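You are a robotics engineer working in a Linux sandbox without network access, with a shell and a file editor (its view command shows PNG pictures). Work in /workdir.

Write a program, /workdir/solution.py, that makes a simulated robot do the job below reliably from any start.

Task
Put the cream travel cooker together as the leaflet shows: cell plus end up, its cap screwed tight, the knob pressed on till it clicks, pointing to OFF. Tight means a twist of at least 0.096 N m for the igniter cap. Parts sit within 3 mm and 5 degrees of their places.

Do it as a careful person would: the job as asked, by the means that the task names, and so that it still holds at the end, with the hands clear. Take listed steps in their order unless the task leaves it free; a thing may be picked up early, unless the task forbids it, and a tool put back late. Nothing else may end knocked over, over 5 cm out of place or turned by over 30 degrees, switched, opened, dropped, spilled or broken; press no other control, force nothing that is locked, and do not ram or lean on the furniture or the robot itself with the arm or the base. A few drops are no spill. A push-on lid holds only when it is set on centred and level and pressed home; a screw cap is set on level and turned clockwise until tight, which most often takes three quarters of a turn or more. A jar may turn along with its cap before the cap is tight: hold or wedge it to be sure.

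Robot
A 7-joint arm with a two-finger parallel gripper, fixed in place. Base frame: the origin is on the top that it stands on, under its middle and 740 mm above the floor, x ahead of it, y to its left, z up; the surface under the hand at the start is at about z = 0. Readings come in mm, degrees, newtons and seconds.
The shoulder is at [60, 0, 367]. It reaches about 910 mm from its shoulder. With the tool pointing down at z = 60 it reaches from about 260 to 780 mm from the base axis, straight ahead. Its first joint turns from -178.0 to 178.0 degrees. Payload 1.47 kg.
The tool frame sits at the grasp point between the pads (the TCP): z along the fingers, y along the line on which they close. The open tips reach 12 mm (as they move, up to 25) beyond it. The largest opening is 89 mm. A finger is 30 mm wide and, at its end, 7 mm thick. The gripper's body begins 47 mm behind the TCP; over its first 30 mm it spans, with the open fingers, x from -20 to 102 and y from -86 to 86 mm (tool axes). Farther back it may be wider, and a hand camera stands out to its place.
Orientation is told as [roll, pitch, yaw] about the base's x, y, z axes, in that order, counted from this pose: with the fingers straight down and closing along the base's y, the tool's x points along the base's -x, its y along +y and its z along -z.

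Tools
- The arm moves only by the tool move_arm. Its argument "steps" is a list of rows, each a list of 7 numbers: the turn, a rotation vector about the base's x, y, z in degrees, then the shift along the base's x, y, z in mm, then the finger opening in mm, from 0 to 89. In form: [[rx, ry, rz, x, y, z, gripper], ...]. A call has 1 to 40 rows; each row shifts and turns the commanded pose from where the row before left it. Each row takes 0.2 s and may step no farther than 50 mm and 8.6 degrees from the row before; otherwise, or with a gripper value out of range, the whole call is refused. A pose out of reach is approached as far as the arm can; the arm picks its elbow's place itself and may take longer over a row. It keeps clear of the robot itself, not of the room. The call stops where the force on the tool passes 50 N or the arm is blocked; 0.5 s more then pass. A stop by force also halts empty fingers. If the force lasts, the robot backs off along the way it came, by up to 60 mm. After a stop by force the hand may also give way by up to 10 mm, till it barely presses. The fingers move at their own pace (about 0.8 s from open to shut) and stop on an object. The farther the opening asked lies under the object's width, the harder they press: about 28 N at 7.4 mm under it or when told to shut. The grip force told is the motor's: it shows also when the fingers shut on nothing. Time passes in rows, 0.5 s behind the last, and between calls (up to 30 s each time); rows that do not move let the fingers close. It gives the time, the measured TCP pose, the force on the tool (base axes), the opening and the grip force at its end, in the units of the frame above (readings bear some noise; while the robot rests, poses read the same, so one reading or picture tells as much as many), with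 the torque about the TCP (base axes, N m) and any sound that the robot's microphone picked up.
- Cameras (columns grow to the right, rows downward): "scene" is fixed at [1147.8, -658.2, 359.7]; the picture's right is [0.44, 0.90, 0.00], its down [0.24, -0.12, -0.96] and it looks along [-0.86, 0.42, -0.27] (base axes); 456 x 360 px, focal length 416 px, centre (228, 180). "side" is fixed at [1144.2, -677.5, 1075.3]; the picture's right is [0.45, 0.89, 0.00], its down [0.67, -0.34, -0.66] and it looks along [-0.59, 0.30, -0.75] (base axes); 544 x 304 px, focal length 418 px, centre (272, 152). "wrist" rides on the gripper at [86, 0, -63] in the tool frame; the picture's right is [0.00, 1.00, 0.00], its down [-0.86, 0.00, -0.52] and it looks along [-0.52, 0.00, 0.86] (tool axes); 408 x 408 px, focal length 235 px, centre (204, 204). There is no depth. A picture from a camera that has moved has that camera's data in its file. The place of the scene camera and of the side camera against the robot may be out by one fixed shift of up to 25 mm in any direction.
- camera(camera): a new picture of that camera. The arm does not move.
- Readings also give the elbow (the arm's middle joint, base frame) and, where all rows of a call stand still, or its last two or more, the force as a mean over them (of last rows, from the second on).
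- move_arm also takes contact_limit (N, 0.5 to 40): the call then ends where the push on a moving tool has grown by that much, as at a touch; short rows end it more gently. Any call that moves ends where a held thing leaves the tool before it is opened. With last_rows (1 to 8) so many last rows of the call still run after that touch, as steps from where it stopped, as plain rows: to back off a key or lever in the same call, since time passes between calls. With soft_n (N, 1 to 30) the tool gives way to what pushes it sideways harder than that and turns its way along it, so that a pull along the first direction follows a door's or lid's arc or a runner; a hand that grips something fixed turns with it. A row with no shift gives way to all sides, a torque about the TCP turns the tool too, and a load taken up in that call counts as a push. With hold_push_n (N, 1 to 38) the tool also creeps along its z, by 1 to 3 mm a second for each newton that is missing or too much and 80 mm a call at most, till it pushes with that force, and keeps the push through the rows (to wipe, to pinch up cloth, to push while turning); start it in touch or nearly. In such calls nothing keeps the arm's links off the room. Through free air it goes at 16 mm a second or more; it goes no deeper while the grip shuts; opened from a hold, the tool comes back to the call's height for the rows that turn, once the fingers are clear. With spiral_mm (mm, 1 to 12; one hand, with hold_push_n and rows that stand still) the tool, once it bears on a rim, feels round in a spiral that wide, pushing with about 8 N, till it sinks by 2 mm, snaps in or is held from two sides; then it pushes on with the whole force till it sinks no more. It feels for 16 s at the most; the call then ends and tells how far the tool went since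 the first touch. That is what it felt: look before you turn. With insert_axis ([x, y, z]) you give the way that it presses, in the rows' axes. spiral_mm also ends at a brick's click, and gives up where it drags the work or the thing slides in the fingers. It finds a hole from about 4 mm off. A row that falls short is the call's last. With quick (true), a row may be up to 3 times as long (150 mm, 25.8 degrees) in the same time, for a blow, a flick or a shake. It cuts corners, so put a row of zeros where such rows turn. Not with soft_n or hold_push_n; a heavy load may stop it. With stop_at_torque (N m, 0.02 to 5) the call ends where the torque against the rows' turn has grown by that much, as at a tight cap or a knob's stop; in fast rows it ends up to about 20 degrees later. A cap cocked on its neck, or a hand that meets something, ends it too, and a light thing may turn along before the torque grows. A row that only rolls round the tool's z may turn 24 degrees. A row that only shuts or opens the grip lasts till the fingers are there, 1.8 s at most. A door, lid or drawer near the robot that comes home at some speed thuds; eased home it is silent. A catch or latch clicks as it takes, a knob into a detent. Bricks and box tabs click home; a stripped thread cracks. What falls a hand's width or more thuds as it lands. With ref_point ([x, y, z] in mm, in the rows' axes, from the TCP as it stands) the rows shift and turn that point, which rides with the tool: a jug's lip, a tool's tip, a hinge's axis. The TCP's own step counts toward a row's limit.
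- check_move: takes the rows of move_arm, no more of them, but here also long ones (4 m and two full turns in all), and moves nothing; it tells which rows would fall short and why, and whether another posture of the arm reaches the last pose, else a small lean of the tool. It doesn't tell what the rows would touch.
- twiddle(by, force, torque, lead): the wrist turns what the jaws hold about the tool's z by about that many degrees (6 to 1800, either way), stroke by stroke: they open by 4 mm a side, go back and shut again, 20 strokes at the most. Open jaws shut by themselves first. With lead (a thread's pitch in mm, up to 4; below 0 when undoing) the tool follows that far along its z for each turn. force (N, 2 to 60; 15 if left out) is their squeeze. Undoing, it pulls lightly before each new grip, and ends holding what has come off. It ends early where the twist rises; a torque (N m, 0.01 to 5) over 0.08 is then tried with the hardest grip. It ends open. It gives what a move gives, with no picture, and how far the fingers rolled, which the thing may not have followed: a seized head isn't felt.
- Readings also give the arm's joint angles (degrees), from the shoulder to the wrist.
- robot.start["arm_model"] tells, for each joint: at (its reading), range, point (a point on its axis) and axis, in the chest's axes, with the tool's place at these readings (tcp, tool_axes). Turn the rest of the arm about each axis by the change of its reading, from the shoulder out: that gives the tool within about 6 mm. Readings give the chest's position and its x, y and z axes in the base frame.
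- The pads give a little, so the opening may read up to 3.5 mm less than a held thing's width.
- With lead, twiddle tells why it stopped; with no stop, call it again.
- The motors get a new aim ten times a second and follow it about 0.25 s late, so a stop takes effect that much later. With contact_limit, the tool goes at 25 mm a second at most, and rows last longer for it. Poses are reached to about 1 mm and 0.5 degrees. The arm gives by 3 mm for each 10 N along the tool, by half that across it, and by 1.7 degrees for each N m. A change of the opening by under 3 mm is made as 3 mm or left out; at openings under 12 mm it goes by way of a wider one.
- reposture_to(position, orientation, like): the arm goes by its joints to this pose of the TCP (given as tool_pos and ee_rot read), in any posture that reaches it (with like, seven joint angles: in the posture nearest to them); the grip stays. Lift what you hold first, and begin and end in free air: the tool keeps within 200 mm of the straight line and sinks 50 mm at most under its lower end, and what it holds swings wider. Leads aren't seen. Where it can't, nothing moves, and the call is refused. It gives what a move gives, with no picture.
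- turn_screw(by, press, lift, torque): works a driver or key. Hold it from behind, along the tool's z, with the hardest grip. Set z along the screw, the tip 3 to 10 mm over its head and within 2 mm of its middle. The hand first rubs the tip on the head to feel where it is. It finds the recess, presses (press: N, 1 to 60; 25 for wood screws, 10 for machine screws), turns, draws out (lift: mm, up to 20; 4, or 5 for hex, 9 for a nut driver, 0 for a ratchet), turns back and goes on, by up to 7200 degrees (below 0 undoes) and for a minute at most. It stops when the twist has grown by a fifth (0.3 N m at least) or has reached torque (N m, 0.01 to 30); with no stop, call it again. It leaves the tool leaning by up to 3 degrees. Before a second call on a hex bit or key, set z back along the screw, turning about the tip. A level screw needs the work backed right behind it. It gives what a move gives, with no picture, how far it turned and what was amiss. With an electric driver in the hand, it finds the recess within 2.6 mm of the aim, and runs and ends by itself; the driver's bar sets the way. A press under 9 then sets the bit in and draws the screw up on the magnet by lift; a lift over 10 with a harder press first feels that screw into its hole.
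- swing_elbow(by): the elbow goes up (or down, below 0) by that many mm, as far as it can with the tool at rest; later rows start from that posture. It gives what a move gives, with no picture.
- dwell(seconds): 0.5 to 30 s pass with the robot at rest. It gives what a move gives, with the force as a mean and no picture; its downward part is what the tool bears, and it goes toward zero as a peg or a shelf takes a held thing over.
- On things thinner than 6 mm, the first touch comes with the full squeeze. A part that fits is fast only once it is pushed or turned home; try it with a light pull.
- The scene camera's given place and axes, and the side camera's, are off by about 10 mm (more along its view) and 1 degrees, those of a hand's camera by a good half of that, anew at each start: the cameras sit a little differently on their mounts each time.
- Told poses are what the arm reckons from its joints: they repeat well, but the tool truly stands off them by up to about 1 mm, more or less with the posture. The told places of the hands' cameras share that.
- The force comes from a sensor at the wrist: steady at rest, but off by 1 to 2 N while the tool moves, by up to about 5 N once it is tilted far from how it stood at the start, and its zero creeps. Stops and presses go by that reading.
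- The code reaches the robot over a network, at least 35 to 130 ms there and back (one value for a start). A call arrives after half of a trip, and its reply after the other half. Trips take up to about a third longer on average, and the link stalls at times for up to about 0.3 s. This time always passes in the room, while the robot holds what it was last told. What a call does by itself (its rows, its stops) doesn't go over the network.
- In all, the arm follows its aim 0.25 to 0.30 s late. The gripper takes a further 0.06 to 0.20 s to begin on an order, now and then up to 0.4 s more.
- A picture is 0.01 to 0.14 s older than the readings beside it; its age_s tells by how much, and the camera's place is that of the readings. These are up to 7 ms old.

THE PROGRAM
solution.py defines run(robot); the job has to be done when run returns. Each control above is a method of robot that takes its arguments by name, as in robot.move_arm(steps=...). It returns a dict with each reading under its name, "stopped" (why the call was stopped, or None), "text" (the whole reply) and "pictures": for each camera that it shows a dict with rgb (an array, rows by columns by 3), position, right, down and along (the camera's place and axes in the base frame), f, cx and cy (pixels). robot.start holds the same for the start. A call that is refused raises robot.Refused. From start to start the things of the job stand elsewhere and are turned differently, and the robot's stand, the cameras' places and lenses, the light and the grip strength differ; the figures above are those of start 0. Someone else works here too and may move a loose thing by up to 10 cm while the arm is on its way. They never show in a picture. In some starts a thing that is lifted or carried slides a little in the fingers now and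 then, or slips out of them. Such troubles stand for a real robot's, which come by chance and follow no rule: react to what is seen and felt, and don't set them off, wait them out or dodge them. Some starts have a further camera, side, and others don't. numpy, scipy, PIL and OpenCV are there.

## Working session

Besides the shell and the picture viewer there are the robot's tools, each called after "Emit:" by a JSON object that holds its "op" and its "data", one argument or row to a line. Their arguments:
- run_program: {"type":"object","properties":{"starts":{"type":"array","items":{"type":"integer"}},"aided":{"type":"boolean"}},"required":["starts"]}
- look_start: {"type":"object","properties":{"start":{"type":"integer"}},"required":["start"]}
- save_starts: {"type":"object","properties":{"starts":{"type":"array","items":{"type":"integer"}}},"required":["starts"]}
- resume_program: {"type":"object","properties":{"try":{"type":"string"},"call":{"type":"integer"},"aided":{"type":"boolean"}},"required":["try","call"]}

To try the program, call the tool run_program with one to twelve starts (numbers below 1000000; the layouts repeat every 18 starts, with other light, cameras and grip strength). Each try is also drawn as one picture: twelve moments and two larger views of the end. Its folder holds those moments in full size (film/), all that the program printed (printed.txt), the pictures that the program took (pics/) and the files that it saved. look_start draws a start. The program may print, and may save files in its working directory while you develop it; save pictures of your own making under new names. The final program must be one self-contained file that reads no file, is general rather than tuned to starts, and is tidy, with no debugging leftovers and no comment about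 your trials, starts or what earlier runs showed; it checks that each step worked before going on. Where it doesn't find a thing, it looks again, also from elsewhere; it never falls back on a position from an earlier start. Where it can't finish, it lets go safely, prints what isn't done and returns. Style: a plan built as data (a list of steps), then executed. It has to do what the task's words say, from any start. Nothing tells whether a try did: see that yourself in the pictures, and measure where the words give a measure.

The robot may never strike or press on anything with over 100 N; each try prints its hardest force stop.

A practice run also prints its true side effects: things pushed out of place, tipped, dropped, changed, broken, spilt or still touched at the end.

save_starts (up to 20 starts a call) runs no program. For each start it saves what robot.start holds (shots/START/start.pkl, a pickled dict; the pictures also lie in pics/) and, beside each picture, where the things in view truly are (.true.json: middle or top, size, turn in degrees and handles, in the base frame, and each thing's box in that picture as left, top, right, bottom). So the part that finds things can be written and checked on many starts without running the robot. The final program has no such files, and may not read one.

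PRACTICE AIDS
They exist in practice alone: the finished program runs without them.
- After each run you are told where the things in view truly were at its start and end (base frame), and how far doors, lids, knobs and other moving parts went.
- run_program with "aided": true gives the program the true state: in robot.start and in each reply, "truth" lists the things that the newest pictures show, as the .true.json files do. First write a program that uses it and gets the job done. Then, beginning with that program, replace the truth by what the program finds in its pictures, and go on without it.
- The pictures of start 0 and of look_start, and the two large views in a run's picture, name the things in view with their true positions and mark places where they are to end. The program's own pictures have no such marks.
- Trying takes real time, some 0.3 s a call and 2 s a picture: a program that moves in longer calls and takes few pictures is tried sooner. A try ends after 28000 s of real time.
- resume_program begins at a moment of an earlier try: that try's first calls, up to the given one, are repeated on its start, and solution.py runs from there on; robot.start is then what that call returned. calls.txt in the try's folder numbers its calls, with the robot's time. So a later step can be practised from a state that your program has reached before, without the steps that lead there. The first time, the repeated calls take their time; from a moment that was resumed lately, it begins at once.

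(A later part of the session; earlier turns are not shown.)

```bash
cd /workdir && cat dev/p1_geom.py dev/p2_shapes.py
```

```text
"""Puts the travel cooker together: bowl, burner, crown, trivet, cell, cap and knob.

Things are found by matching their shapes to pictures of the hand camera, whose mount is first
calibrated on the cooker. Lengths are in mm and angles in degrees; a pose is a 4 x 4 matrix.
"""
from dataclasses import dataclass
from functools import cache, cached_property
from itertools import product

import cv2
import numpy as np
from scipy.spatial.transform import Rotation

# ---------------------------------------------------------------- poses

UP = np.array([0.0, 0.0, 1.0])


def shift(x=0.0, y=0.0, z=0.0):
    pose = np.eye(4)
    pose[:3, 3] = x, y, z
    return pose


def turn(x=0.0, y=0.0, z=0.0):
    """The pose that turns by a rotation vector."""
    pose = np.eye(4)
    pose[:3, :3] = cv2.Rodrigues(np.radians([x, y, z]).astype(float))[0]
    return pose


def inverse(pose):
    back = np.eye(4)
    back[:3, :3] = pose[:3, :3].T
    back[:3, 3] = -pose[:3, 3] @ pose[:3, :3]
    return back


def carry(pose, points):
    return np.asarray(points) @ pose[:3, :3].T + pose[:3, 3]


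def place(pose):
    return pose[:3, 3].copy()


def put(pose, point):
    """The same attitude at another place."""
    return shift(*(point - place(pose))) @ pose


def turn_between(first, second):
    return Rotation.from_matrix(second[:3, :3] @ first[:3, :3].T).as_rotvec(degrees=True)


def wrap(angle, period=360.0):
    return (angle + period / 2) % period - period / 2


def bearing(vector):
    return float(np.degrees(np.arctan2(vector[1], vector[0])))


def heading(angle):
    return np.array([np.cos(np.radians(angle)), np.sin(np.radians(angle)), 0.0])


def yaw_of(pose):
    return bearing(pose[:3, 0])


def tilt_of(pose):
    return float(np.degrees(np.arccos(np.clip(pose[2, 2], -1, 1))))


def length(vector):
    return float(np.linalg.norm(vector))


def spaced(size, step):
    """Evenly spread fractions of a stretch, about a step apart."""
    count = max(1, int(round(size / step)))
    return (np.arange(count) + 0.5) / count


def ramp(value, low, high):
    return np.clip((value - low) / (high - low), 0, 1)


# ---------------------------------------------------------------- solids

class Lathe:
    """A body of revolution. Its profile of (radius, height) runs outward, up and back in."""

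    def __init__(self, profile, paint, at=(0, 0)):
        self.profile = np.array(profile, float)
        self.sides = list(zip(self.profile[:-1], self.profile[1:]))
        self.paint = paint
        self.at = np.array([at[0], at[1], 0.0])

    def _ring(self, radius, height, step):
        round_trip = 2 * np.pi * radius
        angle = 2 * np.pi * spaced(round_trip, min(step, round_trip / 6))
        outward = np.stack([np.cos(angle), np.sin(angle), 0 * angle], 1)
        return self.at + radius * outward + height * UP, outward[:, [1, 0, 2]] * [-1, 1, 0]

    def edges(self, eye, step):
        """Points and directions along the rims, and along the contours that the eye sees."""
        found = [self._ring(r, z, step) for r, z in np.unique(self.profile, axis=0) if r > 0]
        eye = eye - self.at
        for (r0, z0), (r1, z1) in self.sides:
            if z1 - z0 < 2:
                continue
            cosine = (r0 + (r1 - r0) * (eye[2] - z0) / (z1 - z0)) / max(length(eye[:2]), 1e-6)
            for sign in (-1, 1) if abs(cosine) < 1 else ():
                outward = heading(bearing(eye) + sign * np.degrees(np.arccos(cosine)))
                run = (r1 - r0) * outward + (z1 - z0) * UP
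                points = self.at + (r0 + 0.02) * outward + z0 * UP + np.outer(spaced(length(run), step), run)
                found.append((points, np.tile(run / length(run), (len(points), 1))))
        return found

    def skin(self, step):
        """Points spread over the surface."""
        return np.vstack([self._ring(*(a + part * (b - a)), step)[0]
                          for a, b in self.sides for part in spaced(length(b - a), step)])

    def hides(self, points, eye):
        start, way = points - self.at, eye - points
        way = way / np.linalg.norm(way, axis=1, keepdims=True)
        hidden = np.zeros(len(points), bool)
        with np.errstate(divide="ignore", invalid="ignore"):
            for (r0, z0), (r1, z1) in self.sides:
                if z0 == z1:
                    far = (z0 - start[:, 2]) / way[:, 2]
                    radius = np.hypot(start[:, 0] + far * way[:, 0], start[:, 1] + far * way[:, 1])
                    hidden |= (far > 0.3) & (radius > min(r0, r1)) & (radius < max(r0, r1))
                    continue
                slope = (r1 - r0) / (z1 - z0)
                radius, growth = r0 + slope * (start[:, 2] - z0), slope * way[:, 2]
                a = way[:, 0] ** 2 + way[:, 1] ** 2 - growth ** 2
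                b = start[:, 0] * way[:, 0] + start[:, 1] * way[:, 1] - radius * growth
                root = np.sqrt(b * b - a * (start[:, 0] ** 2 + start[:, 1] ** 2 - radius ** 2))
                for far in ((root - b) / a, (-root - b) / a):
                    height = start[:, 2] + far * way[:, 2]
                    hidden |= (far > 0.3) & (height > min(z0, z1)) & (height < max(z0, z1))
        return hidden

    def distance(self, points):
        """How far the points are from the surface; below zero inside."""
        local = points - self.at
        radius, height = np.hypot(local[:, 0], local[:, 1]), local[:, 2]
        nearest, inside = np.full(len(points), np.inf), np.zeros(len(points), bool)
        for (r0, z0), (r1, z1) in self.sides:
            dr, dz = r1 - r0, z1 - z0
            part = np.clip(((radius - r0) * dr + (height - z0) * dz) / (dr * dr + dz * dz), 0, 1)
            nearest = np.minimum(nearest, np.hypot(radius - r0 - part * dr, height - z0 - part * dz))
            if dz:
                inside ^= ((height >= z0) != (height >= z1)) & (radius < r0 + dr * (height - z0) / dz)
        return np.where(inside, -nearest, nearest)


class Block:
    """A box of the given size around the origin of a pose."""

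    def __init__(self, pose, size, paint):
        self.pose, self.back = pose, inverse(pose)
        self.half = np.array(size, float) / 2
        self.paint = paint

    def _ticks(self, axis, step):
        return (2 * spaced(2 * self.half[axis], step) - 1) * self.half[axis]

    def edges(self, eye, step):
        """Points and directions along the edges that bound the box as the eye sees it."""
        eye, found = carry(self.back, eye), []
        for axis, first, second in product(range(3), (-1, 1), (-1, 1)):
            i, j = (axis + 1) % 3, (axis + 2) % 3
            if (first * eye[i] > self.half[i]) == (second * eye[j] > self.half[j]):
                continue
            points = np.outer(self._ticks(axis, step), np.eye(3)[axis])
            points[:, i], points[:, j] = first * self.half[i], second * self.half[j]
            found.append((carry(self.pose, points), np.tile(self.pose[:3, axis], (len(points), 1))))
        return found

    def skin(self, step):
        faces = [product(*[(-self.half[i], self.half[i]) if i == axis else self._ticks(i, step)
                           for i in range(3)]) for axis in range(3)]
        return carry(self.pose, [point for face in faces for point in face])

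    def hides(self, points, eye):
        start = carry(self.back, points)
        way = carry(self.back, eye) - start + 1e-9
        low, high = (0.05 - self.half - start) / way, (self.half - 0.05 - start) / way
        enter, leave = np.minimum(low, high).max(1), np.maximum(low, high).min(1)
        return (enter < leave) & (leave > 0) & (enter < 1)

    def distance(self, points):
        beyond = np.abs(carry(self.back, points)) - self.half
        return np.linalg.norm(np.maximum(beyond, 0), axis=1) + np.minimum(beyond.max(1), 0)


class Shape:
    """A thing's solids. The rough ones help to find it, but are not measured on."""

    def __init__(self, exact, rough=()):
        self.exact = list(exact)
        self.solids = self.exact + list(rough)
        self.cloud = np.vstack([solid.skin(6) for solid in self.solids])
        self.middle = (self.cloud.min(0) + self.cloud.max(0)) / 2
        self.radius = float(np.linalg.norm(self.cloud - self.middle, axis=1).max())

    def hides(self, points, eye):
        return np.any([solid.hides(points, eye) for solid in self.solids], axis=0)

    def distance(self, points):
        return np.min([solid.distance(points) for solid in self.solids], axis=0)

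    def edges(self, eye, step, rough=False):
        found = [edge for solid in (self.solids if rough else self.exact) for edge in solid.edges(eye, step)]
        points, ways = (np.vstack(column) for column in zip(*found))
        seen = ~self.hides(points, eye)
        return points[seen], ways[seen]

    def patches(self, eye):
        """The surface points that the eye sees, by their paint."""
        return {paint: points[~self.hides(points, eye)] for paint, points in self.samples.items()}

    @cached_property
    def samples(self):
        """A scatter of surface points for each paint."""
        found = {}
        for solid in self.solids:
            found.setdefault(solid.paint, []).append(solid.skin(self.radius / 20))
        return {paint: np.random.default_rng(0).permutation(np.vstack(points))[:120]
                for paint, points in found.items()}


# ---------------------------------------------------------------- the things

DECK, WELL_FLOOR = 70.0, 54.0
TUBE, STEM = (129.0, 55.0), (129.0, -58.0)
TUBE_TOP, STEM_TOP, JET_TOP, RIM_TOP = 77.5, 83.6, 80.0, 75.0
TRAY_FLOOR, HOLDER_FLOOR = 4.0, 4.0
PRONGS = (45, 135, 225, 315)


def disc(radius, height, paint):
    return Lathe([(radius, height), (0, height)], paint)


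RIM = Lathe([(75.7, DECK), (73.4, RIM_TOP), (63, RIM_TOP), (63, DECK)], "steel")
JET = Lathe([(8.9, 66), (8.9, 76.8), (7.1, JET_TOP), (0, JET_TOP)], "brass")
HOB = Shape([RIM, JET, Lathe([(61, DECK), (25, DECK)], "cream")])
COOKER = Shape(
    [RIM, JET,
     Lathe([(11.15, DECK), (11.15, TUBE_TOP), (7.7, TUBE_TOP), (7.7, DECK)], "black", TUBE),
     Lathe([(2.9, DECK), (2.9, STEM_TOP), (0, STEM_TOP)], "brass", STEM)],
    [Block(shift(33, 0, 40.3), (258.4, 208.2, 55.2), "cream")])
BOWL = Shape([Lathe([(19.9, 0), (59.4, 0), (59.9, 34), (58.6, 34), (57.4, 2), (19.9, 2), (19.9, 0)], "steel")])
BURNER = Shape([Lathe([(9.3, 0), (17.8, 0), (17.8, 30), (28, 30), (28, 46), (23, 46), (22.2, 38.2),
                       (9.3, 38.2), (9.3, 0)], "steel")])
CROWN = Shape([Lathe([(0, 0), (21, 0), (21, 7), (29, 7), (29, 16.3), (25, 20), (0, 20)], "brass")])
TRIVET = Shape([Lathe([(77.2, 0), (84, 0), (84, 7.5), (77.2, 7.5), (77.2, 0)], "black")]
               + [Block(turn(z=prong) @ shift(81, 0, 34.5), (9, 5, 55), "black") for prong in PRONGS]
               + [Block(turn(z=prong) @ shift(61.6, 0, 56.8), (47.6, 5, 10.4), "black") for prong in PRONGS])
CELL = Shape([Lathe([(0, 0), (7, 0), (7, 35.7)], "green"),
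              Lathe([(7, 35.7), (7, 49), (2.5, 49), (2.5, 50.3), (0, 50.3)], "copper")])
HOLDER = Shape([Lathe([(0, -4), (19, -4), (19, -1), (11.9, 18), (8.4, 18), (8.4, 0), (0, 0)], "black")])
CELL_IN_HOLDER = Shape(CELL.solids + HOLDER.solids)
CAP = Shape([Lathe([(0, 21), (12, 21), (12, 0), (15.3, 0), (14.7, 23.8), (0, 23.8)], "black"),
             Lathe([(6.6, 23.8), (6.6, 25), (0, 25)], "red")])
KNOB_TOP = 21.4
KNOB = Shape([Lathe([(0, 0), (19, 0), (19, 8), (16.4, 8), (15.9, KNOB_TOP), (0, KNOB_TOP)], "red")])
LEAFLET = Shape([Block(turn(x=-25) @ shift(0, 0, 146), (420, 2, 292), "paper")])
STAND = Shape([Block(shift(-35, 0, 50), (340, 350, 100), "black"),
               Lathe([(0, 100), (65, 100), (65, 420), (0, 420)], "paper", (60, 0))])

# ---------------------------------------------------------------- the hand

OPEN = 89.0
DOWN = np.diag([-1.0, 1.0, -1.0, 1.0])


def fingertip(gap):
    """How far the tips reach beyond the TCP: the fingers swing on links as they close."""
    return float(np.sqrt(55.0 ** 2 - (gap / 2 - 9) ** 2)) - 30


def finger_blocks(gap):
    tip = fingertip(gap)
    return [block for side in (-1, 1) for block in (
        Block(shift(0, side * (gap / 2 + 4), tip - 30), (32, 9, 62), "black"),
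        Block(shift(0, side * (gap / 2 + 8), tip - 45), (30, 16, 44), "black"),
        Block(shift(0, side * (gap / 2 + 18), tip - 65), (36, 40, 30), "black"))]


PALM = Shape([Block(shift(0, 0, -77), (40, 172, 60), "black"), Block(shift(0, 0, -125), (80, 110, 130), "paper"),
              Block(shift(70, 0, -77), (70, 40, 60), "black"), Block(shift(-58, 0, -115), (40, 40, 50), "black")])


@cache
def fingers(gap):
    return Shape(finger_blocks(gap))


@cache
def hand_points(gap):
    return np.vstack([block.skin(8) for block in finger_blocks(gap)[::3]]
                     + [block.skin(18) for block in finger_blocks(gap) + PALM.solids])
```

```bash
cd /workdir && cat dev/p3_vision.py dev/p4_arm.py
```

```text
# ---------------------------------------------------------------- seeing

DIRECTIONS = 12
FIXED = 1e-3


class Mount:
    """How the hand camera truly sits, against its told place."""

    def __init__(self):
        self.offset = np.eye(4)


def paint_maps(image):
    """For each paint, how well every pixel fits it."""
    red, green, blue = np.moveaxis(image, 2, 0)
    value = image.max(2) + 10
    light = value / np.percentile(value, 70)
    warm, ruddy, yellow = (red - blue) / value, (red - green) / value, (green - blue) / value
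    return {
        "red": ramp(ruddy, 0.2, 0.35) * ramp(yellow, 0.2, 0.1),
        "brass": ramp(np.minimum(warm, yellow), 0.24, 0.36),
        "copper": ramp(warm, 0.1, 0.3),
        "green": ramp(np.minimum(-ruddy, yellow), 0.03, 0.15),
        "black": ramp(light, 0.65, 0.45) * ramp(warm, 0.3, 0.15),
        "steel": ramp(warm, 0.16, 0.08) * ramp(light, 0.2, 0.35),
        "cream": ramp(light, 0.5, 0.7) * ramp(warm, -0.04, 0.02) * ramp(ruddy, 0.13, 0.08),
        "paper": ramp(light, 0.5, 0.65) * ramp(np.abs(warm), 0.2, 0.13),
        "wood": ramp(warm, 0.12, 0.2) * ramp(ruddy, 0.02, 0.05),
    }


def edge_maps(image):
    """For each direction, how clearly an edge lies across it at every pixel."""
    gx, gy = cv2.Sobel(image, -1, 1, 0) / 8, cv2.Sobel(image, -1, 0, 1) / 8
    xx, xy, yy = (cv2.GaussianBlur(p.sum(2), (0, 0), 0.6) for p in (gx * gx, gx * gy, gy * gy))
    contrast = np.hypot(xx - yy, 2 * xy) / (0.04 * (cv2.blur(image.mean(2), (5, 5)) + 50)) ** 2
    normal = np.arctan2(2 * xy, xx - yy) / 2
    return [(contrast / (1 + contrast) * np.cos(normal - k * np.pi / DIRECTIONS) ** 12).astype(np.float32)
            for k in range(DIRECTIONS)]


class View:
    """A picture of the hand camera. `near` lists the shapes and poses of what rides with the hand."""

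    def __init__(self, picture, mount, near):
        self.image = cv2.GaussianBlur(np.asarray(picture["rgb"], np.float32), (0, 0), 0.6)
        self.told = np.eye(4)
        self.told[:3] = np.transpose([picture[key] for key in ("right", "down", "along", "position")])
        self.focal = float(picture["f"])
        self.centre = np.array([picture["cx"], picture["cy"]]) - 0.5
        self.size = np.array(self.image.shape[1::-1])
        self.mount, self.near = mount, list(near)

    @property
    def camera(self):
        return self.told @ self.mount.offset

    @cached_property
    def paints(self):
        return paint_maps(self.image)

    @cached_property
    def edges(self):
        return np.array(edge_maps(self.image))

    @cached_property
    def wide_edges(self):
        return np.array([cv2.blur(cv2.dilate(layer, np.ones((3, 3))), (3, 3)) for layer in self.edges])

    @cached_property
    def clear(self):
        """The pixels that look past the hand."""
        pixels = np.stack(np.meshgrid(*(np.arange(2, size, 4) for size in self.size)), -1)
        rays = np.c_[(pixels.reshape(-1, 2) - self.centre) / self.focal, np.ones(pixels[..., 0].size)]
        hidden = self.hidden(carry(self.camera, 400 * rays), self.near).reshape(pixels.shape[:2])
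        clear = cv2.resize(hidden.astype(np.float32), tuple(self.size)) < 0.01
        clear[[0, -1]] = clear[:, [0, -1]] = False
        return clear

    def project(self, points):
        local = carry(inverse(self.camera), points)
        return self.focal * local[..., :2] / np.maximum(local[..., 2:], 1) + self.centre

    def cells(self, points):
        """Rows and columns of the pixels at which points lie, held to the picture's border."""
        pixels = np.clip(np.rint(self.project(points)), 0, self.size - 1).astype(int)
        return pixels[..., 1], pixels[..., 0]

    def sample(self, pixels):
        return cv2.remap(self.image, pixels.astype(np.float32), None, cv2.INTER_CUBIC)

    def pixel_size(self, point):
        return length(point - place(self.camera)) / self.focal

    def hidden(self, points, things):
        hidden = np.zeros(len(points), bool)
        for shape, pose in things:
            back = inverse(pose)
            hidden |= shape.hides(carry(back, points), carry(back, place(self.camera)))
        return hidden

    def shows(self, points, others):
        pixels = self.project(points)
        return ((pixels > 5) & (pixels < self.size - 6)).all(1) & ~self.hidden(points, self.near + list(others))

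    def outline(self, shape, pose, pixels_apart, rough):
        """A shape's edge points in the base frame, and their normals in the picture."""
        step = pixels_apart * self.pixel_size(carry(pose, shape.middle))
        points, ways = shape.edges(carry(inverse(pose), place(self.camera)), step, rough)
        along = self.project(carry(pose, points + 0.1 * ways)) - self.project(carry(pose, points))
        along /= np.maximum(np.linalg.norm(along, axis=1, keepdims=True), 1e-9)
        return carry(pose, points), along[:, ::-1] * [1, -1]

    def patches(self, shape, pose):
        found = shape.patches(carry(inverse(pose), place(self.camera)))
        return {paint: carry(pose, points) for paint, points in found.items()}

    def match(self, shape, pose, others, reach):
        """Looks for an edge within reach of each outline point.

        Gives the points, how their pixels move along the normal as they shift, the misses and weights.
        """
        points, normals = self.outline(shape, pose, 3, rough=False)
        shown = self.shows(points, others)
        points, normals = points[shown], normals[shown]
        if not len(points):
            return points, points, np.zeros(0), np.zeros(0)
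        offsets = np.arange(-reach - 1, reach + 1.01, 0.5)
        across = self.project(points)[:, None] + offsets[:, None] * normals[:, None]
        along = (normals[:, ::-1] * [1, -1])[:, None]
        profile = np.mean([self.sample(across + side * along) for side in (-1, 0, 1)], axis=0)
        slope = np.linalg.norm(profile[:, 2:] - profile[:, :-2], axis=2)
        before, here, after, offsets = slope[:, :-2], slope[:, 1:-1], slope[:, 2:], offsets[2:-2]
        strength = np.where((here > before) & (here >= after) & (here > 5), here / (here + 15), 0)
        best = np.arange(len(points)), np.argmax(strength * np.exp(-1.5 * (offsets / reach) ** 2), axis=1)
        bend = np.minimum(before[best] - 2 * here[best] + after[best], -1e-6)
        miss = offsets[best[1]] + np.clip(0.25 * (before[best] - after[best]) / bend, -0.25, 0.25)
        local = carry(inverse(self.camera), points)
        pull = np.c_[normals, -(normals * local[:, :2]).sum(1) / local[:, 2]] * self.focal / local[:, 2:]
        return points, pull @ self.camera[:3, :3].T, miss, strength[best] / (1 + (3 * miss / reach) ** 2)

    def likeness(self, shape, pose, others=()):
        """How well the picture bears out a shape at a pose, from 0 to 1."""
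        points, normals = self.outline(shape, pose, 3, rough=True)
        shown = self.shows(points, others)
        edges = self.edges[(direction_of(normals[shown]), *self.cells(points[shown]))]
        paints = [self.paints[paint][self.cells(patch[self.shows(patch, others)])]
                  for paint, patch in self.patches(shape, pose).items()]
        paints = [values.mean() for values in paints if len(values)] or [0]
        return float(edges.sum() / max(len(edges), 0.25 * len(points), 1) * np.mean(paints))


def direction_of(normals):
    return np.rint(np.arctan2(normals[:, 1], normals[:, 0]) * DIRECTIONS / np.pi).astype(int) % DIRECTIONS


def grid(spans, step):
    """Offsets that fill a box of the given half sizes."""
    ticks = [step * np.arange(-int(span / step), int(span / step) + 1) for span in spans]
    return np.stack(np.meshgrid(*ticks), -1).reshape(-1, 3)


def search(view, shape, poses, offsets, others=(), keep=3):
    """Tries the shape at every pose shifted by every offset; gives the best few that lie apart."""

    def mean_over(maps, points, shifts, *layers):
        cells = view.cells(points + shifts[:, None])
        clear = view.clear[cells]
        return (maps[(*layers, *cells)] * clear).sum(1) / np.maximum(clear.sum(1), max(0.5 * len(points), 1))

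    pixel = view.pixel_size(carry(poses[0], shape.middle))
    tiles = np.unique(np.rint(offsets / (70 * pixel)), axis=0, return_inverse=True)[1].ravel()
    found = []
    for pose, tile in product(poses, range(tiles.max() + 1)):
        shifts = offsets[tiles == tile]
        pose, shifts = shift(*shifts.mean(0)) @ pose, shifts - shifts.mean(0)
        patches = {paint: patch[~view.hidden(patch, others)] for paint, patch in view.patches(shape, pose).items()}
        paint = np.mean([mean_over(view.paints[paint], patch, shifts)
                         for paint, patch in patches.items() if len(patch)] or [np.zeros(len(shifts))], axis=0)
        shifts, paint = shifts[paint > 0.25], paint[paint > 0.25]
        if len(shifts):
            points, normals = view.outline(shape, pose, max(3, shape.radius / pixel / 7), rough=True)
            shown = ~view.hidden(points, others)
            score = paint * mean_over(view.wide_edges, points[shown], shifts, direction_of(normals[shown]))
            found.append((score.max(), shift(*shifts[score.argmax()]) @ pose))
    best, marks = [], shape.cloud[::len(shape.cloud) // 8]
    for _, pose in sorted(found, key=lambda entry: -entry[0]):
        if all(np.abs(carry(pose, marks) - carry(other, marks)).max() > 4 * pixel for other in best):
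            best.append(pose)
        if len(best) == keep:
            break
    return best


def nudged(pose, pivot, change):
    """A pose shifted, and turned about a pivot."""
    return shift(*(pivot + change[:3])) @ turn(*change[3:]) @ shift(*-pivot) @ pose


def leverage(points, pull, pivot):
    return np.c_[pull, np.radians(np.cross(points - pivot, pull))]


def fit(views, shape, pose, slack, others=(), axes=np.eye(3), reaches=(4, 3, 2, 1.5, 1.5)):
    """Draws a shape onto its edges. Slack is how far it may shift along the axes and turn about them."""
    basis = np.kron(np.eye(2), axes)
    stiffness, moved = 1 / np.square(slack), np.zeros(6)
    for reach in reaches:
        pivot = carry(pose, shape.middle)
        normal, gradient = np.diag(stiffness), -stiffness * moved
        for view in views:
            points, pull, miss, weight = view.match(shape, pose, others, reach)
            rates = leverage(points, pull, pivot) @ basis
            normal = normal + rates.T @ (rates * weight[:, None])
            gradient = gradient + rates.T @ (weight * miss)
        step = np.linalg.solve(normal, gradient)
        pose, moved = nudged(pose, pivot, basis @ step), moved + step
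    return pose


def spot(view, shape, poses, offsets, slack, others=(), axes=np.eye(3), keep=3):
    """Searches and fits; gives the best pose and its likeness."""
    fitted = [fit([view], shape, pose, slack, others, axes)
              for pose in search(view, shape, poses, offsets, others, keep)]
    return max(((pose, view.likeness(shape, pose, others)) for pose in fitted),
               key=lambda entry: entry[1], default=(poses[0], 0.0))


def calibrate(views, mount, cooker):
    """Finds the camera's mount and the cooker's pose together, from views all around the cooker."""
    seen = [spot(view, COOKER, [cooker], grid((24, 24, 20), 2.5 * view.pixel_size(carry(cooker, DECK * UP))),
                 (9, 9, 9, 0.5, 0.5, 3))[0] for view in views]
    system = np.vstack([np.c_[-view.camera[:3, :3], np.eye(3)[:, :2]] for view in views])
    guess = np.linalg.lstsq(system, np.concatenate([place(pose) for pose in seen]), rcond=None)[0]
    mount.offset = mount.offset @ shift(*guess[:3])
    cooker = shift(*guess[3:]) @ turn(z=bearing(sum(pose[:3, 0] for pose in seen)))
    stiffness = np.diag(1 / np.square([9, 9, 0.02, FIXED, FIXED, 3, 9, 9, 9, 1, 1, 1]))
    for reach in (6, 5, 4, 3, 3, 2, 2, 1.5, 1.5, 1.5):
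        normal, gradient = stiffness, np.zeros(12)
        for view in views:
            points, pull, miss, weight = view.match(COOKER, cooker, (), reach)
            rates = np.c_[leverage(points, pull, place(cooker)),
                          -leverage(points, pull, place(view.camera)) @ np.kron(np.eye(2), view.camera[:3, :3])]
            normal = normal + rates.T @ (rates * weight[:, None])
            gradient = gradient + rates.T @ (weight * miss)
        step = np.linalg.solve(normal, gradient)
        cooker = nudged(cooker, place(cooker), step[:6])
        mount.offset = mount.offset @ shift(*step[6:9]) @ turn(*step[9:])
    return cooker


def spot_cooker(view, around, span):
    """Finds the hob within a span of a point, then the way the cooker is turned about it."""
    flat = (9, 9, FIXED, FIXED, FIXED, 5)
    start = shift(around[0], around[1])
    step = 2 * view.pixel_size(carry(start, DECK * UP))
    found = [spot(view, COOKER, [hob @ turn(z=yaw) for yaw in range(0, 360, 3)], grid((step, step, 0), step), flat)
             for hob in search(view, HOB, [start], grid((span, span, 0), step), keep=2)]
    return max(found, key=lambda entry: entry[1], default=(start, 0.0))


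def aim_pointer(view, knob):
    """Turns the knob's pose about its axis so that its y runs along the white pointer; None if unseen."""
    angles = np.arange(360.0)
    spokes = np.array([[radius * heading(angle) + KNOB_TOP * UP for radius in range(7, 15)] for angle in angles])
    points = carry(knob, spokes)
    shown = view.shows(points.reshape(-1, 3), ()).reshape(points.shape[:2])
    white = view.sample(view.project(points))[..., 1:].mean(2)
    white = np.where(shown, white, np.median(white)).mean(1)
    ridge = white - np.maximum(np.roll(white, 22), np.roll(white, -22))
    if ridge.max() < 20:
        return None
    around = np.arange(-22, 23) + int(ridge.argmax())
    bright = white[around % 360] - np.linspace(*white[around[[0, -1]] % 360], len(around))
    return knob @ turn(z=np.average(around, weights=np.maximum(bright - 0.3 * bright.max(), 0)) - 90)


# ---------------------------------------------------------------- the arm

WRIST_BACK, WRIST_ASIDE = 247.0, 76.0
WRIST_RANGE = (150.0, 632.0)
ROLL_RANGE = 160.0


class Trouble(Exception):
    """A step did not go as it should."""


def tool_pose(point, yaw, lean=0.0):
    """Fingers down; a lean above zero tips them toward the camera's side."""
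    return shift(*point) @ turn(z=yaw) @ turn(y=lean) @ DOWN


def swing_of(pose):
    """The rotation vector that takes fingers pointing down to those of the pose."""
    axis = np.cross(-UP, pose[:3, 2])
    return axis / max(length(axis), 1e-9) * np.degrees(np.arctan2(length(axis), -pose[2, 2]))


class Arm:
    """Moves the tool to poses, and keeps the latest readings."""

    def __init__(self, robot):
        self.robot = robot
        self.reading = robot.start
        self.opening = OPEN
        self.shoulder = np.add(robot.start["chest position"], robot.start["arm_model"]["point"][0])

    @property
    def pose(self):
        pose = shift(*self.reading["tool_pos"])
        pose[:3, :3] = Rotation.from_euler("xyz", self.reading["ee_rot"], degrees=True).as_matrix()
        return pose @ DOWN

    @property
    def gap(self):
        return self.reading["finger_gap"]

    @property
    def force(self):
        return np.array(self.reading["ft_force"])

    def azimuth(self, point):
        return bearing(point - self.shoulder)

    def roll(self, pose):
        """The wrist's turn at a pose; it is zero with the camera on the far side of the hand."""
        upright = turn(*-swing_of(pose)) @ pose
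        return wrap(yaw_of(upright) - self.azimuth(carry(pose, (0, 0, -WRIST_BACK))))

    def stretch(self, pose):
        """The distance from the shoulder to the wrist, with the elbow up."""
        joint = carry(pose, (0, 0, -WRIST_BACK))
        outward = heading(self.azimuth(joint))
        outward -= pose[:3, 2] * (outward @ pose[:3, 2])
        return length(joint - WRIST_ASIDE * outward / length(outward) - self.shoulder)

    def reaches(self, pose):
        return WRIST_RANGE[0] < self.stretch(pose) < WRIST_RANGE[1] and abs(self.roll(pose)) < ROLL_RANGE

    def call(self, control, **arguments):
        self.reading = getattr(self.robot, control)(**arguments)
        return self.reading

    def send(self, rows, **options):
        """Runs rows of turn and shift; returns why they were stopped, or None."""
        rows = [[float(value) for value in row] + [float(self.opening)] for row in rows]
        for first in range(0, len(rows), 40):
            if self.call("move_arm", steps=rows[first:first + 40], **options)["stopped"]:
                break
        return self.reading["stopped"]

    def _coordinates(self, pose):
        """Azimuth, radius, height, yaw and swing. The yaw counts on through the wrist's range."""
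        offset = place(pose) - self.shoulder
        yaw = self.roll(pose) + self.azimuth(carry(pose, (0, 0, -WRIST_BACK))) + 180
        return np.r_[bearing(offset), length(offset[:2]), offset[2], yaw, swing_of(pose)]

    def path(self, start, target, pace=40.0, turn_pace=7.5):
        """Poses from start to target, on an arc around the shoulder."""
        first, last = self._coordinates(start), self._coordinates(target)
        change = last - first
        way = length([np.radians(change[0]) * max(first[1], last[1]), change[1], change[2]])
        count = int(max(way / pace, length(change[3:]) / turn_pace)) + 1
        return [shift(*(self.shoulder + c[1] * heading(c[0]) + c[2] * UP)) @ turn(*c[4:]) @ turn(z=c[3]) @ DOWN
                for c in np.linspace(first, last, count + 1)]

    def rows(self, target, pace=40.0, turn_pace=7.5):
        poses = self.path(self.pose, target, pace, turn_pace)
        return [np.r_[turn_between(a, b), place(b) - place(a)] for a, b in zip(poses, poses[1:])]

    def move(self, target, pace=40.0, turn_pace=7.5):
        """Goes to a pose through free air."""
        stopped = self.send(self.rows(target, pace, turn_pace) + [np.zeros(6)] * 2)
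        if stopped or length(place(target) - place(self.pose)) > 15:
            raise Trouble(stopped or "a pose was out of reach")

    def settle(self, target, within=0.15):
        """Goes to a pose and corrects what the arm falls short of it."""
        for _ in range(4):
            if length(place(target) - place(self.pose)) < within and length(turn_between(self.pose, target)) < 0.2:
                break
            self.move(target, pace=15)

    def wait(self, rows=3):
        self.send([np.zeros(6)] * rows)

    def grip(self, opening):
        self.opening = float(np.clip(opening, 0, OPEN))
        self.wait()

    def raise_elbow(self, target):
        """Goes by the joints to a pose high over the table, ending with the elbow up."""
        angles = Rotation.from_matrix((target @ DOWN)[:3, :3]).as_euler("xyz", degrees=True)
        like = [self.azimuth(place(target)), -20, 0, 110, 0, 70, -self.roll(target)]
        self.call("reposture_to", position=place(target).tolist(), orientation=angles.tolist(),
                  like=[float(angle) for angle in like])
```

```bash
cd /workdir && cat dev/p5_job.py dev/debug.py dev/off.py dev/mont.py dev/build.sh
```

```text
# ---------------------------------------------------------------- the parts

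@dataclass(frozen=True, eq=False)
class Part:
    name: str
    shape: Shape
    seat: tuple
    entry: float
    grips: tuple
    reach: float
    width: float
    period: float = 0.0


def around_axis(height):
    return tuple(((0, 0, height), yaw) for yaw in range(0, 360, 10))


PARTS = {part.name: part for part in (
    Part("bowl", BOWL, (0, 0, WELL_FLOOR), JET_TOP,
         tuple((tuple(59.2 * heading(at) + 28.5 * UP), at + side) for at in range(0, 360, 15) for side in (-90, 90)),
         5.5, 2),
    Part("burner", BURNER, (0, 0, WELL_FLOOR), JET_TOP, around_axis(38), 9, 56),
    Part("crown", CROWN, (0, 0, 93), 100, around_axis(12), 4, 58),
    Part("trivet", TRIVET, (0, 0, DECK), RIM_TOP,
         tuple((tuple(68 * heading(at) + 57 * UP), at + side) for at in PRONGS for side in (0, 180)), 18, 5, 90),
    Part("cell", CELL, (*TUBE, 38), TUBE_TOP, around_axis(45), 5, 14),
    Part("cap", CAP, (*TUBE, DECK), 89, around_axis(14), 8, 30),
    Part("knob", KNOB, (*STEM, DECK), STEM_TOP, around_axis(15), 6, 32, 360),
)}

FLAT = (9, 9, FIXED, FIXED, FIXED, 5)
STANDING = (9, 9, 1.5, FIXED, FIXED, 5)
IN_HAND = (3, 0.3, 3, 1, 5, 2)


class Job:
    def __init__(self, robot):
        self.robot, self.arm, self.mount = robot, Arm(robot), Mount()
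        self.cooker = None
        self.loose, self.seated, self.scenery = {}, {}, {"stand": (STAND, np.eye(4))}
        self.held = self.hold = self.sighted = None

    def look(self, past_held=False):
        near = [(fingers(round(self.arm.gap)), self.arm.pose)]
        return View(self.robot.camera(camera="wrist")["pictures"]["wrist"], self.mount, near)

    def things(self, but=None):
        found = list(self.scenery.values()) + [(COOKER, self.cooker)] * (self.cooker is not None and but != "cooker")
        found += [(part.shape, pose) for part, pose in self.loose.items() if part is not but]
        return found + [(part.shape, self.cooker @ pose) for part, pose in self.seated.items() if part is not but]

    def room(self, points, but=None):
        least = 60.0
        for shape, pose in self.things(but):
            local = carry(inverse(pose), points)
            local = local[np.linalg.norm(local - shape.middle, axis=1) < shape.radius + least]
            if len(local):
                least = min(least, shape.distance(local).min())
        return least

    def travel(self, target):
        arm, start = self.arm, self.arm.pose
        body = hand_points(round(arm.gap))
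        if self.held:
            body = np.vstack([body, carry(self.hold, self.held.shape.cloud[::3])])
        for height in np.arange(max(start[2, 3], target[2, 3]), 600, 15):
            ends = [shift(z=height - pose[2, 3]) @ pose for pose in (start, target)]
            if all(self.room(carry(pose, body)) > 15 for pose in arm.path(*ends, 25, 15)):
                break
        if height - start[2, 3] > 1:
            arm.move(ends[0], 25)
        arm.move(ends[1], 30)
        if height - target[2, 3] > 1:
            arm.move(target, 25)

    def overhead(self, point, height):
        pose = tool_pose((0, 0, 0), self.arm.azimuth(point) + 180, 31)
        out = np.clip(length((point - self.arm.shoulder)[:2]), 480, 720)
        eye = self.arm.shoulder * [1, 1, 0] + out * heading(self.arm.azimuth(point)) + height * UP
        return put(pose, eye - carry(pose, (86, 0, -63)))

    def survey(self):
        arm = self.arm
        arm.move(shift(z=420 - arm.pose[2, 3]) @ arm.pose)
        arm.raise_elbow(self.overhead(place(arm.pose), 600))
        arm.wait()
        for attempt in range(3):
            view = self.look()
            cooker, likeness = spot_cooker(view, place(view.camera), 450)
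            if likeness < 0.3:
                arm.move(self.overhead(arm.shoulder + heading(-40), 600))
                continue
            middle = carry(cooker, (33, 0, 0))
            views = []
            for aside, height, roll in ((70, 250, 0), (0, 150, -45), (0, 150, -135), (0, 150, 45), (0, 150, 135), (-70, 250, 90)):
                az = arm.azimuth(middle)
                arm.move(tool_pose(middle + aside * heading(az) + height * UP, az + 180 + roll))
                views.append(self.look())
            self.mount.offset = np.eye(4)
            cooker = calibrate(views, self.mount, cooker)
            arm.move(self.overhead(middle, 600))
            if min(view.likeness(COOKER, cooker) for view in views) > 0.4:
                break
            self.mount.offset = np.eye(4)
        self.cooker = cooker
        note("cooker", cooker); note("mount", self.mount.offset)
        view = self.look()
        offsets = grid((480, 480, 0), 2 * view.pixel_size(middle))
        for name, yaws in (("bowl", [0]), ("trivet", range(0, 90, 5))):
            part = PARTS[name]
            self.loose[part], q = spot(view, part.shape, [shift(*middle[:2], 4) @ turn(z=y) for y in yaws], offsets, FLAT)
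        bowl = place(self.loose[PARTS["bowl"]])
        arm.move(tool_pose(bowl + 40 * heading(arm.azimuth(bowl)) + 250 * UP, arm.azimuth(bowl) + 180))
        view = self.look()
        offsets = grid((220, 220, 0), 2 * view.pixel_size(bowl))
        for name in ("bowl", "burner", "crown", "cell", "cap", "knob"):
            part = PARTS[name]
            self.loose[part], q = spot(view, self.guise(part), [shift(*bowl[:2], 8 if name == "cell" else 4)], offsets, FLAT)
            note(name, self.loose[part], q)
        self.scenery["holder"] = HOLDER, self.loose[PARTS["cell"]]

    def guise(self, part):
        return CELL_IN_HOLDER if part.shape is CELL else part.shape

    def goals(self, part):
        return [self.cooker @ shift(*part.seat) @ turn(z=yaw) for yaw in np.arange(0, 360, part.period or 15)]

    def strain(self, pose, rise):
        if not (self.arm.reaches(pose) and self.arm.reaches(shift(z=rise) @ pose)):
            return np.inf
        return (self.arm.roll(pose) / 90) ** 2

    def crowding(self, pose, gap, part):
        points = carry(pose, hand_points(round(gap)))
        return 20 * float(ramp(self.room(points, but=part), 12, -4)) ** 2

    def plan_grasp(self, part):
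        pose, options = self.loose[part], []
        for (point, yaw), lean in product(part.grips, (0, -8, 8, -15, 15, -22, 22, -30, 30)):
            grasp = pose @ tool_pose(point, yaw, lean) @ shift(z=part.reach - fingertip(part.width))
            cost = self.strain(grasp, 100) + abs(lean) / 3
            if cost < np.inf:
                ends = [goal @ inverse(pose) @ grasp for goal in self.goals(part)]
                options += [(cost + self.strain(end, 70), grasp, end) for end in ends]
        best = (np.inf, None, None)
        for cost, grasp, end in sorted(options, key=lambda option: option[0])[:400]:
            if cost >= best[0]:
                break
            cost += self.crowding(grasp, part.width + 18, part) + self.crowding(shift(z=8) @ end, part.width + 14, part)
            if cost < best[0]:
                best = cost, grasp, end
        if best[1] is None:
            raise Trouble(f"the {part.name} is out of reach")
        note("grasp", best[1], best[0], self.arm.roll(best[1]), self.arm.roll(best[2]))
        return best[1:]

    def sight(self, part, view, span):
        pose = self.loose[part]
        offsets = grid((span, span, 0), 2 * view.pixel_size(carry(pose, part.shape.middle)))
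        seen, likeness = spot(view, self.guise(part), [pose], offsets, FLAT)
        if not part.period or part.shape is KNOB:
            seen = put(pose, place(seen))
        note(part.name, seen, likeness)
        if likeness < 0.3:
            raise Trouble("not there")
        return seen

    def fetch(self, part):
        arm = self.arm
        grasp, end = self.plan_grasp(part)
        arm.opening = OPEN
        self.travel(shift(z=95) @ grasp)
        views = [self.look()]
        self.loose[part] = self.sight(part, views[0], 110)
        if part.shape is KNOB:
            self.loose[part] = aim_pointer(views[0], self.loose[part])
        grasp, self.end = self.plan_grasp(part)
        self.travel(shift(z=50) @ grasp)
        views.append(self.look())
        before = self.loose[part]
        pose = fit(views, self.guise(part), self.sight(part, views[1], 8), STANDING)
        if not part.period:
            pose = put(before, place(pose))
        if part.shape is KNOB:
            pose = aim_pointer(views[1], pose)
        note(part.name, pose)
        grasp = pose @ inverse(before) @ grasp
        arm.opening = part.width + 18
        arm.move(shift(z=30) @ grasp, 15)
        arm.send(arm.rows(grasp, 5), contact_limit=6)
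        arm.settle(grasp, 0.3)
        arm.grip(0)
        view = self.look()
        seen = fit([view], self.guise(part), pose, FLAT)
        seen = put(pose, place(seen)) if part.shape is not TRIVET else seen
        note("hold expected", inverse(arm.pose) @ pose)
        self.held, self.hold = part, inverse(arm.pose) @ seen
        note("hold seen", self.hold, view.likeness(part.shape, seen))
        del self.loose[part]
        self.sighted = self.hold
        self.in_hand(view)
        arm.move(shift(z=35) @ arm.pose, 8)
        self.in_hand(self.look())

    def in_hand(self, view):
        tool = self.arm.pose
        seen = fit([view], self.held.shape, tool @ self.sighted, IN_HAND, axes=tool[:3, :3])
        self.sighted = inverse(tool) @ seen
        note("in hand", self.sighted, view.likeness(self.held.shape, seen))
        note(self.held.name, seen)
        others = self.things("cooker") + [(self.held.shape, seen)]
        note("cooker", fit([view], COOKER, self.cooker, (2, 2, FIXED, FIXED, FIXED, 0.1), others), view.likeness(COOKER, self.cooker, others))

    def height(self, part):
        return (self.arm.pose @ self.hold)[2, 3]

    def install(self, part):
        arm = self.arm
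        self.fetch(part)
        goal = self.cooker @ shift(*part.seat)
        now = self.end @ self.hold
        goal = min(self.goals(part), key=lambda g: abs(wrap(yaw_of(g) - yaw_of(now))))
        end = goal @ inverse(self.hold)
        lead = part.entry - part.seat[2]
        self.travel(shift(z=lead + 30) @ end)
        self.in_hand(self.look())
        arm.settle(shift(z=lead + 4) @ end)
        self.in_hand(self.look())
        arm.send(arm.rows(shift(z=-4) @ end, 1.5), contact_limit=4)
        note("height", arm.pose @ self.hold)
        self.in_hand(self.look())
        if part.shape is CAP:
            arm.call("twiddle", by=720, force=20, torque=0.12, lead=2)
        if part.shape is KNOB:
            arm.send([np.zeros(6)] * 10, hold_push_n=25)
            note("height", arm.pose @ self.hold)
        arm.grip(part.width + 14)
        self.held = None
        self.seated[part] = inverse(self.cooker) @ goal
        arm.move(shift(z=60) @ arm.pose, 12)
        arm.grip(OPEN)
        view = self.look()
        seen = fit([view], part.shape, goal, (3, 3, 3, 3, 3, 3), self.things(part))
        note(part.name, seen, view.likeness(part.shape, seen, self.things(part)))
        note("seated", inverse(self.cooker) @ seen)


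def run(robot):
    job = Job(robot)
    job.survey()
    for part in PARTS.values():
        job.install(part)


import pickle as _pk, time as _time
_NAMES = dict(bowl='steel spill bowl', burner='grey burner', crown='brass flame crown', trivet='black trivet', cell='igniter cell', cap='igniter cap', knob='red gas knob', cooker='cream travel cooker', leaflet='cooker leaflet')
_MID = dict(bowl=(0, 0, 17), burner=(0, 0, 23), crown=(0, 0, 10), trivet=(0, 0, 31), cell=(0, 0, 25), cap=(0, 0, 12), knob=(0, 0, 11), cooker=(33, 11, 42), leaflet=(0, 96, 133))
_T = {}; _LOG = []
def _log(s): _LOG.append(s)
def _f(v, n=1): return '[' + ' '.join('%.*f' % (n, x) for x in v) + ']'
def note(name, pose=None, *more):
    s = '   # %s' % name
    if pose is not None: s += ' %s yaw %.1f zax %s' % (_f(place(pose)), yaw_of(pose), _f(np.degrees(np.arcsin(np.clip(pose[:2, 2], -1, 1)))))
    s += ' ' + ' '.join('%.2f' % m if not isinstance(m, str) else m for m in more)
    t = _T.get(_NAMES.get(name))
    if t and pose is not None: s += '   ERR %s yaw %.1f true tilt %s' % (_f(carry(pose, _MID[name]) - t['centre']), wrap(yaw_of(pose) - t['yaw'], 90 if name == 'trivet' else 360), t['tilt'])
    _log(s)
_STD = ('time', 'tool_pos', 'ee_rot', 'ft_force', 'wrist_torque', 'finger_gap', 'grasp_force', 'joint angles', 'elbow', 'joints allow', 'chest', 'taken', 'stops so far')
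class _Spy:
    def __init__(s, r):
        s._r = r; s.start = r.start; s.Refused = r.Refused; s._n = 0; s._last = r.start
        _T.update({t['name']: t for t in r.start.get('truth', [])})
    def __getattr__(s, k):
        def f(**a):
            s._n += 1; o = getattr(s._r, k)(**a)
            _T.update({t['name']: t for t in o.get('truth') or []})
            if k == 'camera':
                l = s._last; _log('%d pic' % s._n)
                _pk.dump(dict(pic=o['pictures'][a['camera']], truth=dict(_T), tool=(l['tool_pos'], l['ee_rot'], l['finger_gap'])), open('v%03d.pkl' % s._n, 'wb'))
            elif 'tool_pos' in o:
                s._last = o; st = a.pop('steps', None)
                ex = ' | '.join(l for l in o['text'].splitlines() if not l.startswith(_STD) and 'mean' not in l)
                _log('%d t%.0f %s %s%s -> %s %s F%s T%s gap %.1f/%.0f q3,4,7 %s %s' % (s._n, o['time'], k[:7], '%dx%s g%.0f ' % (len(st), _f(np.sum(st, 0)[2:6], 0), st[-1][6]) if st else '', a if a and k != 'reposture_to' else '', _f(o['tool_pos']), _f(o['ee_rot']), _f(o['ft_force']), _f(o['wrist_torque'], 2), o['finger_gap'], o['grasp_force'], _f(np.array(o['joint angles'])[[2, 3, 6]], 0), ('!! ' + ex if ex else '') + (' STOP ' + o['stopped'] if o['stopped'] and o['stopped'] not in ex else '')))
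            else: _log('%d %s %s' % (s._n, k, o['text']))
            return o
        return f
_run = run
def run(robot):
    t0 = _time.time(); _LOG.clear(); _T.clear()
    try: _run(_Spy(robot))
    finally:
        _log('real %.0f s, cpu %.0f s' % (_time.time() - t0, _time.process_time())); open('log.txt', 'w').write('\n'.join(_LOG) + '\n')
import glob,os,pickle,time,sys
exec(''.join(open(f).read() for f in sorted(glob.glob('/workdir/dev/p[0-9]_*.py'))))
np.set_printoptions(precision=2,suppress=True,linewidth=200)
NAMES=dict(bowl='steel spill bowl',burner='grey burner',crown='brass flame crown',trivet='black trivet',cell='igniter cell',cap='igniter cap',knob='red gas knob',cooker='cream travel cooker',leaflet='cooker leaflet',holder='cell holder')
def load(f,mount):
    o=pickle.load(open(f,'rb'));tool=shift(*o['tool'][0]);tool[:3,:3]=Rotation.from_euler('xyz',o['tool'][1],degrees=True).as_matrix();tool=tool@DOWN
    v=View(o['pic'],mount,[(Shape(finger_blocks(o['tool'][2])),tool)]);v.truth=o.get('truth');v.tool=tool;v.o=o;return v
def tpose(v,k):
    t=v.truth[NAMES[k]];p=shift(*t['centre'][:2],t['foot_top_z'][0])@turn(z=t['yaw'])
    return p@shift(-33,-11,0) if k=='cooker' else p@shift(0,-96,0) if k=='leaflet' else p
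def draw(v,things,sc=2,others=()):
    im=cv2.resize(np.clip(v.image,0,255).astype(np.uint8)[...,::-1],None,fx=sc,fy=sc,interpolation=cv2.INTER_CUBIC).copy()
    for sh,p in things:
        P,n=v.outline(sh,p,3,True);ok=v.shows(P,others)
        for u,k in zip(v.project(P),ok):
            u=np.rint((u+.5)*sc-.5).astype(int)
            if (u>=0).all() and (u<408*sc).all(): im[u[1],u[0]]=(0,255,0) if k else (255,0,255)
    return im
import sys,pickle,numpy as np
from PIL import Image
def load(f):
    return Image.fromarray(pickle.load(open(f,'rb'))['pic']['rgb']) if f.endswith('pkl') else Image.open(f).convert('RGB')
out,n,sc=sys.argv[1],int(sys.argv[2]),float(sys.argv[3]); ims=[load(f) for f in sys.argv[4:]]
ims=[i.resize((int(i.width*sc),int(i.height*sc)),Image.LANCZOS) for i in ims]
w=max(i.width for i in ims);h=max(i.height for i in ims)
M=Image.new('RGB',(w*n,h*((len(ims)+n-1)//n)))
for k,i in enumerate(ims): M.paste(i,((k%n)*w,(k//n)*h))
M.save(out)
cd /workdir; cat dev/p[0-9]_*.py dev/debug.py > solution.py; python3 -c "import solution"; rm -rf __pycache__
```

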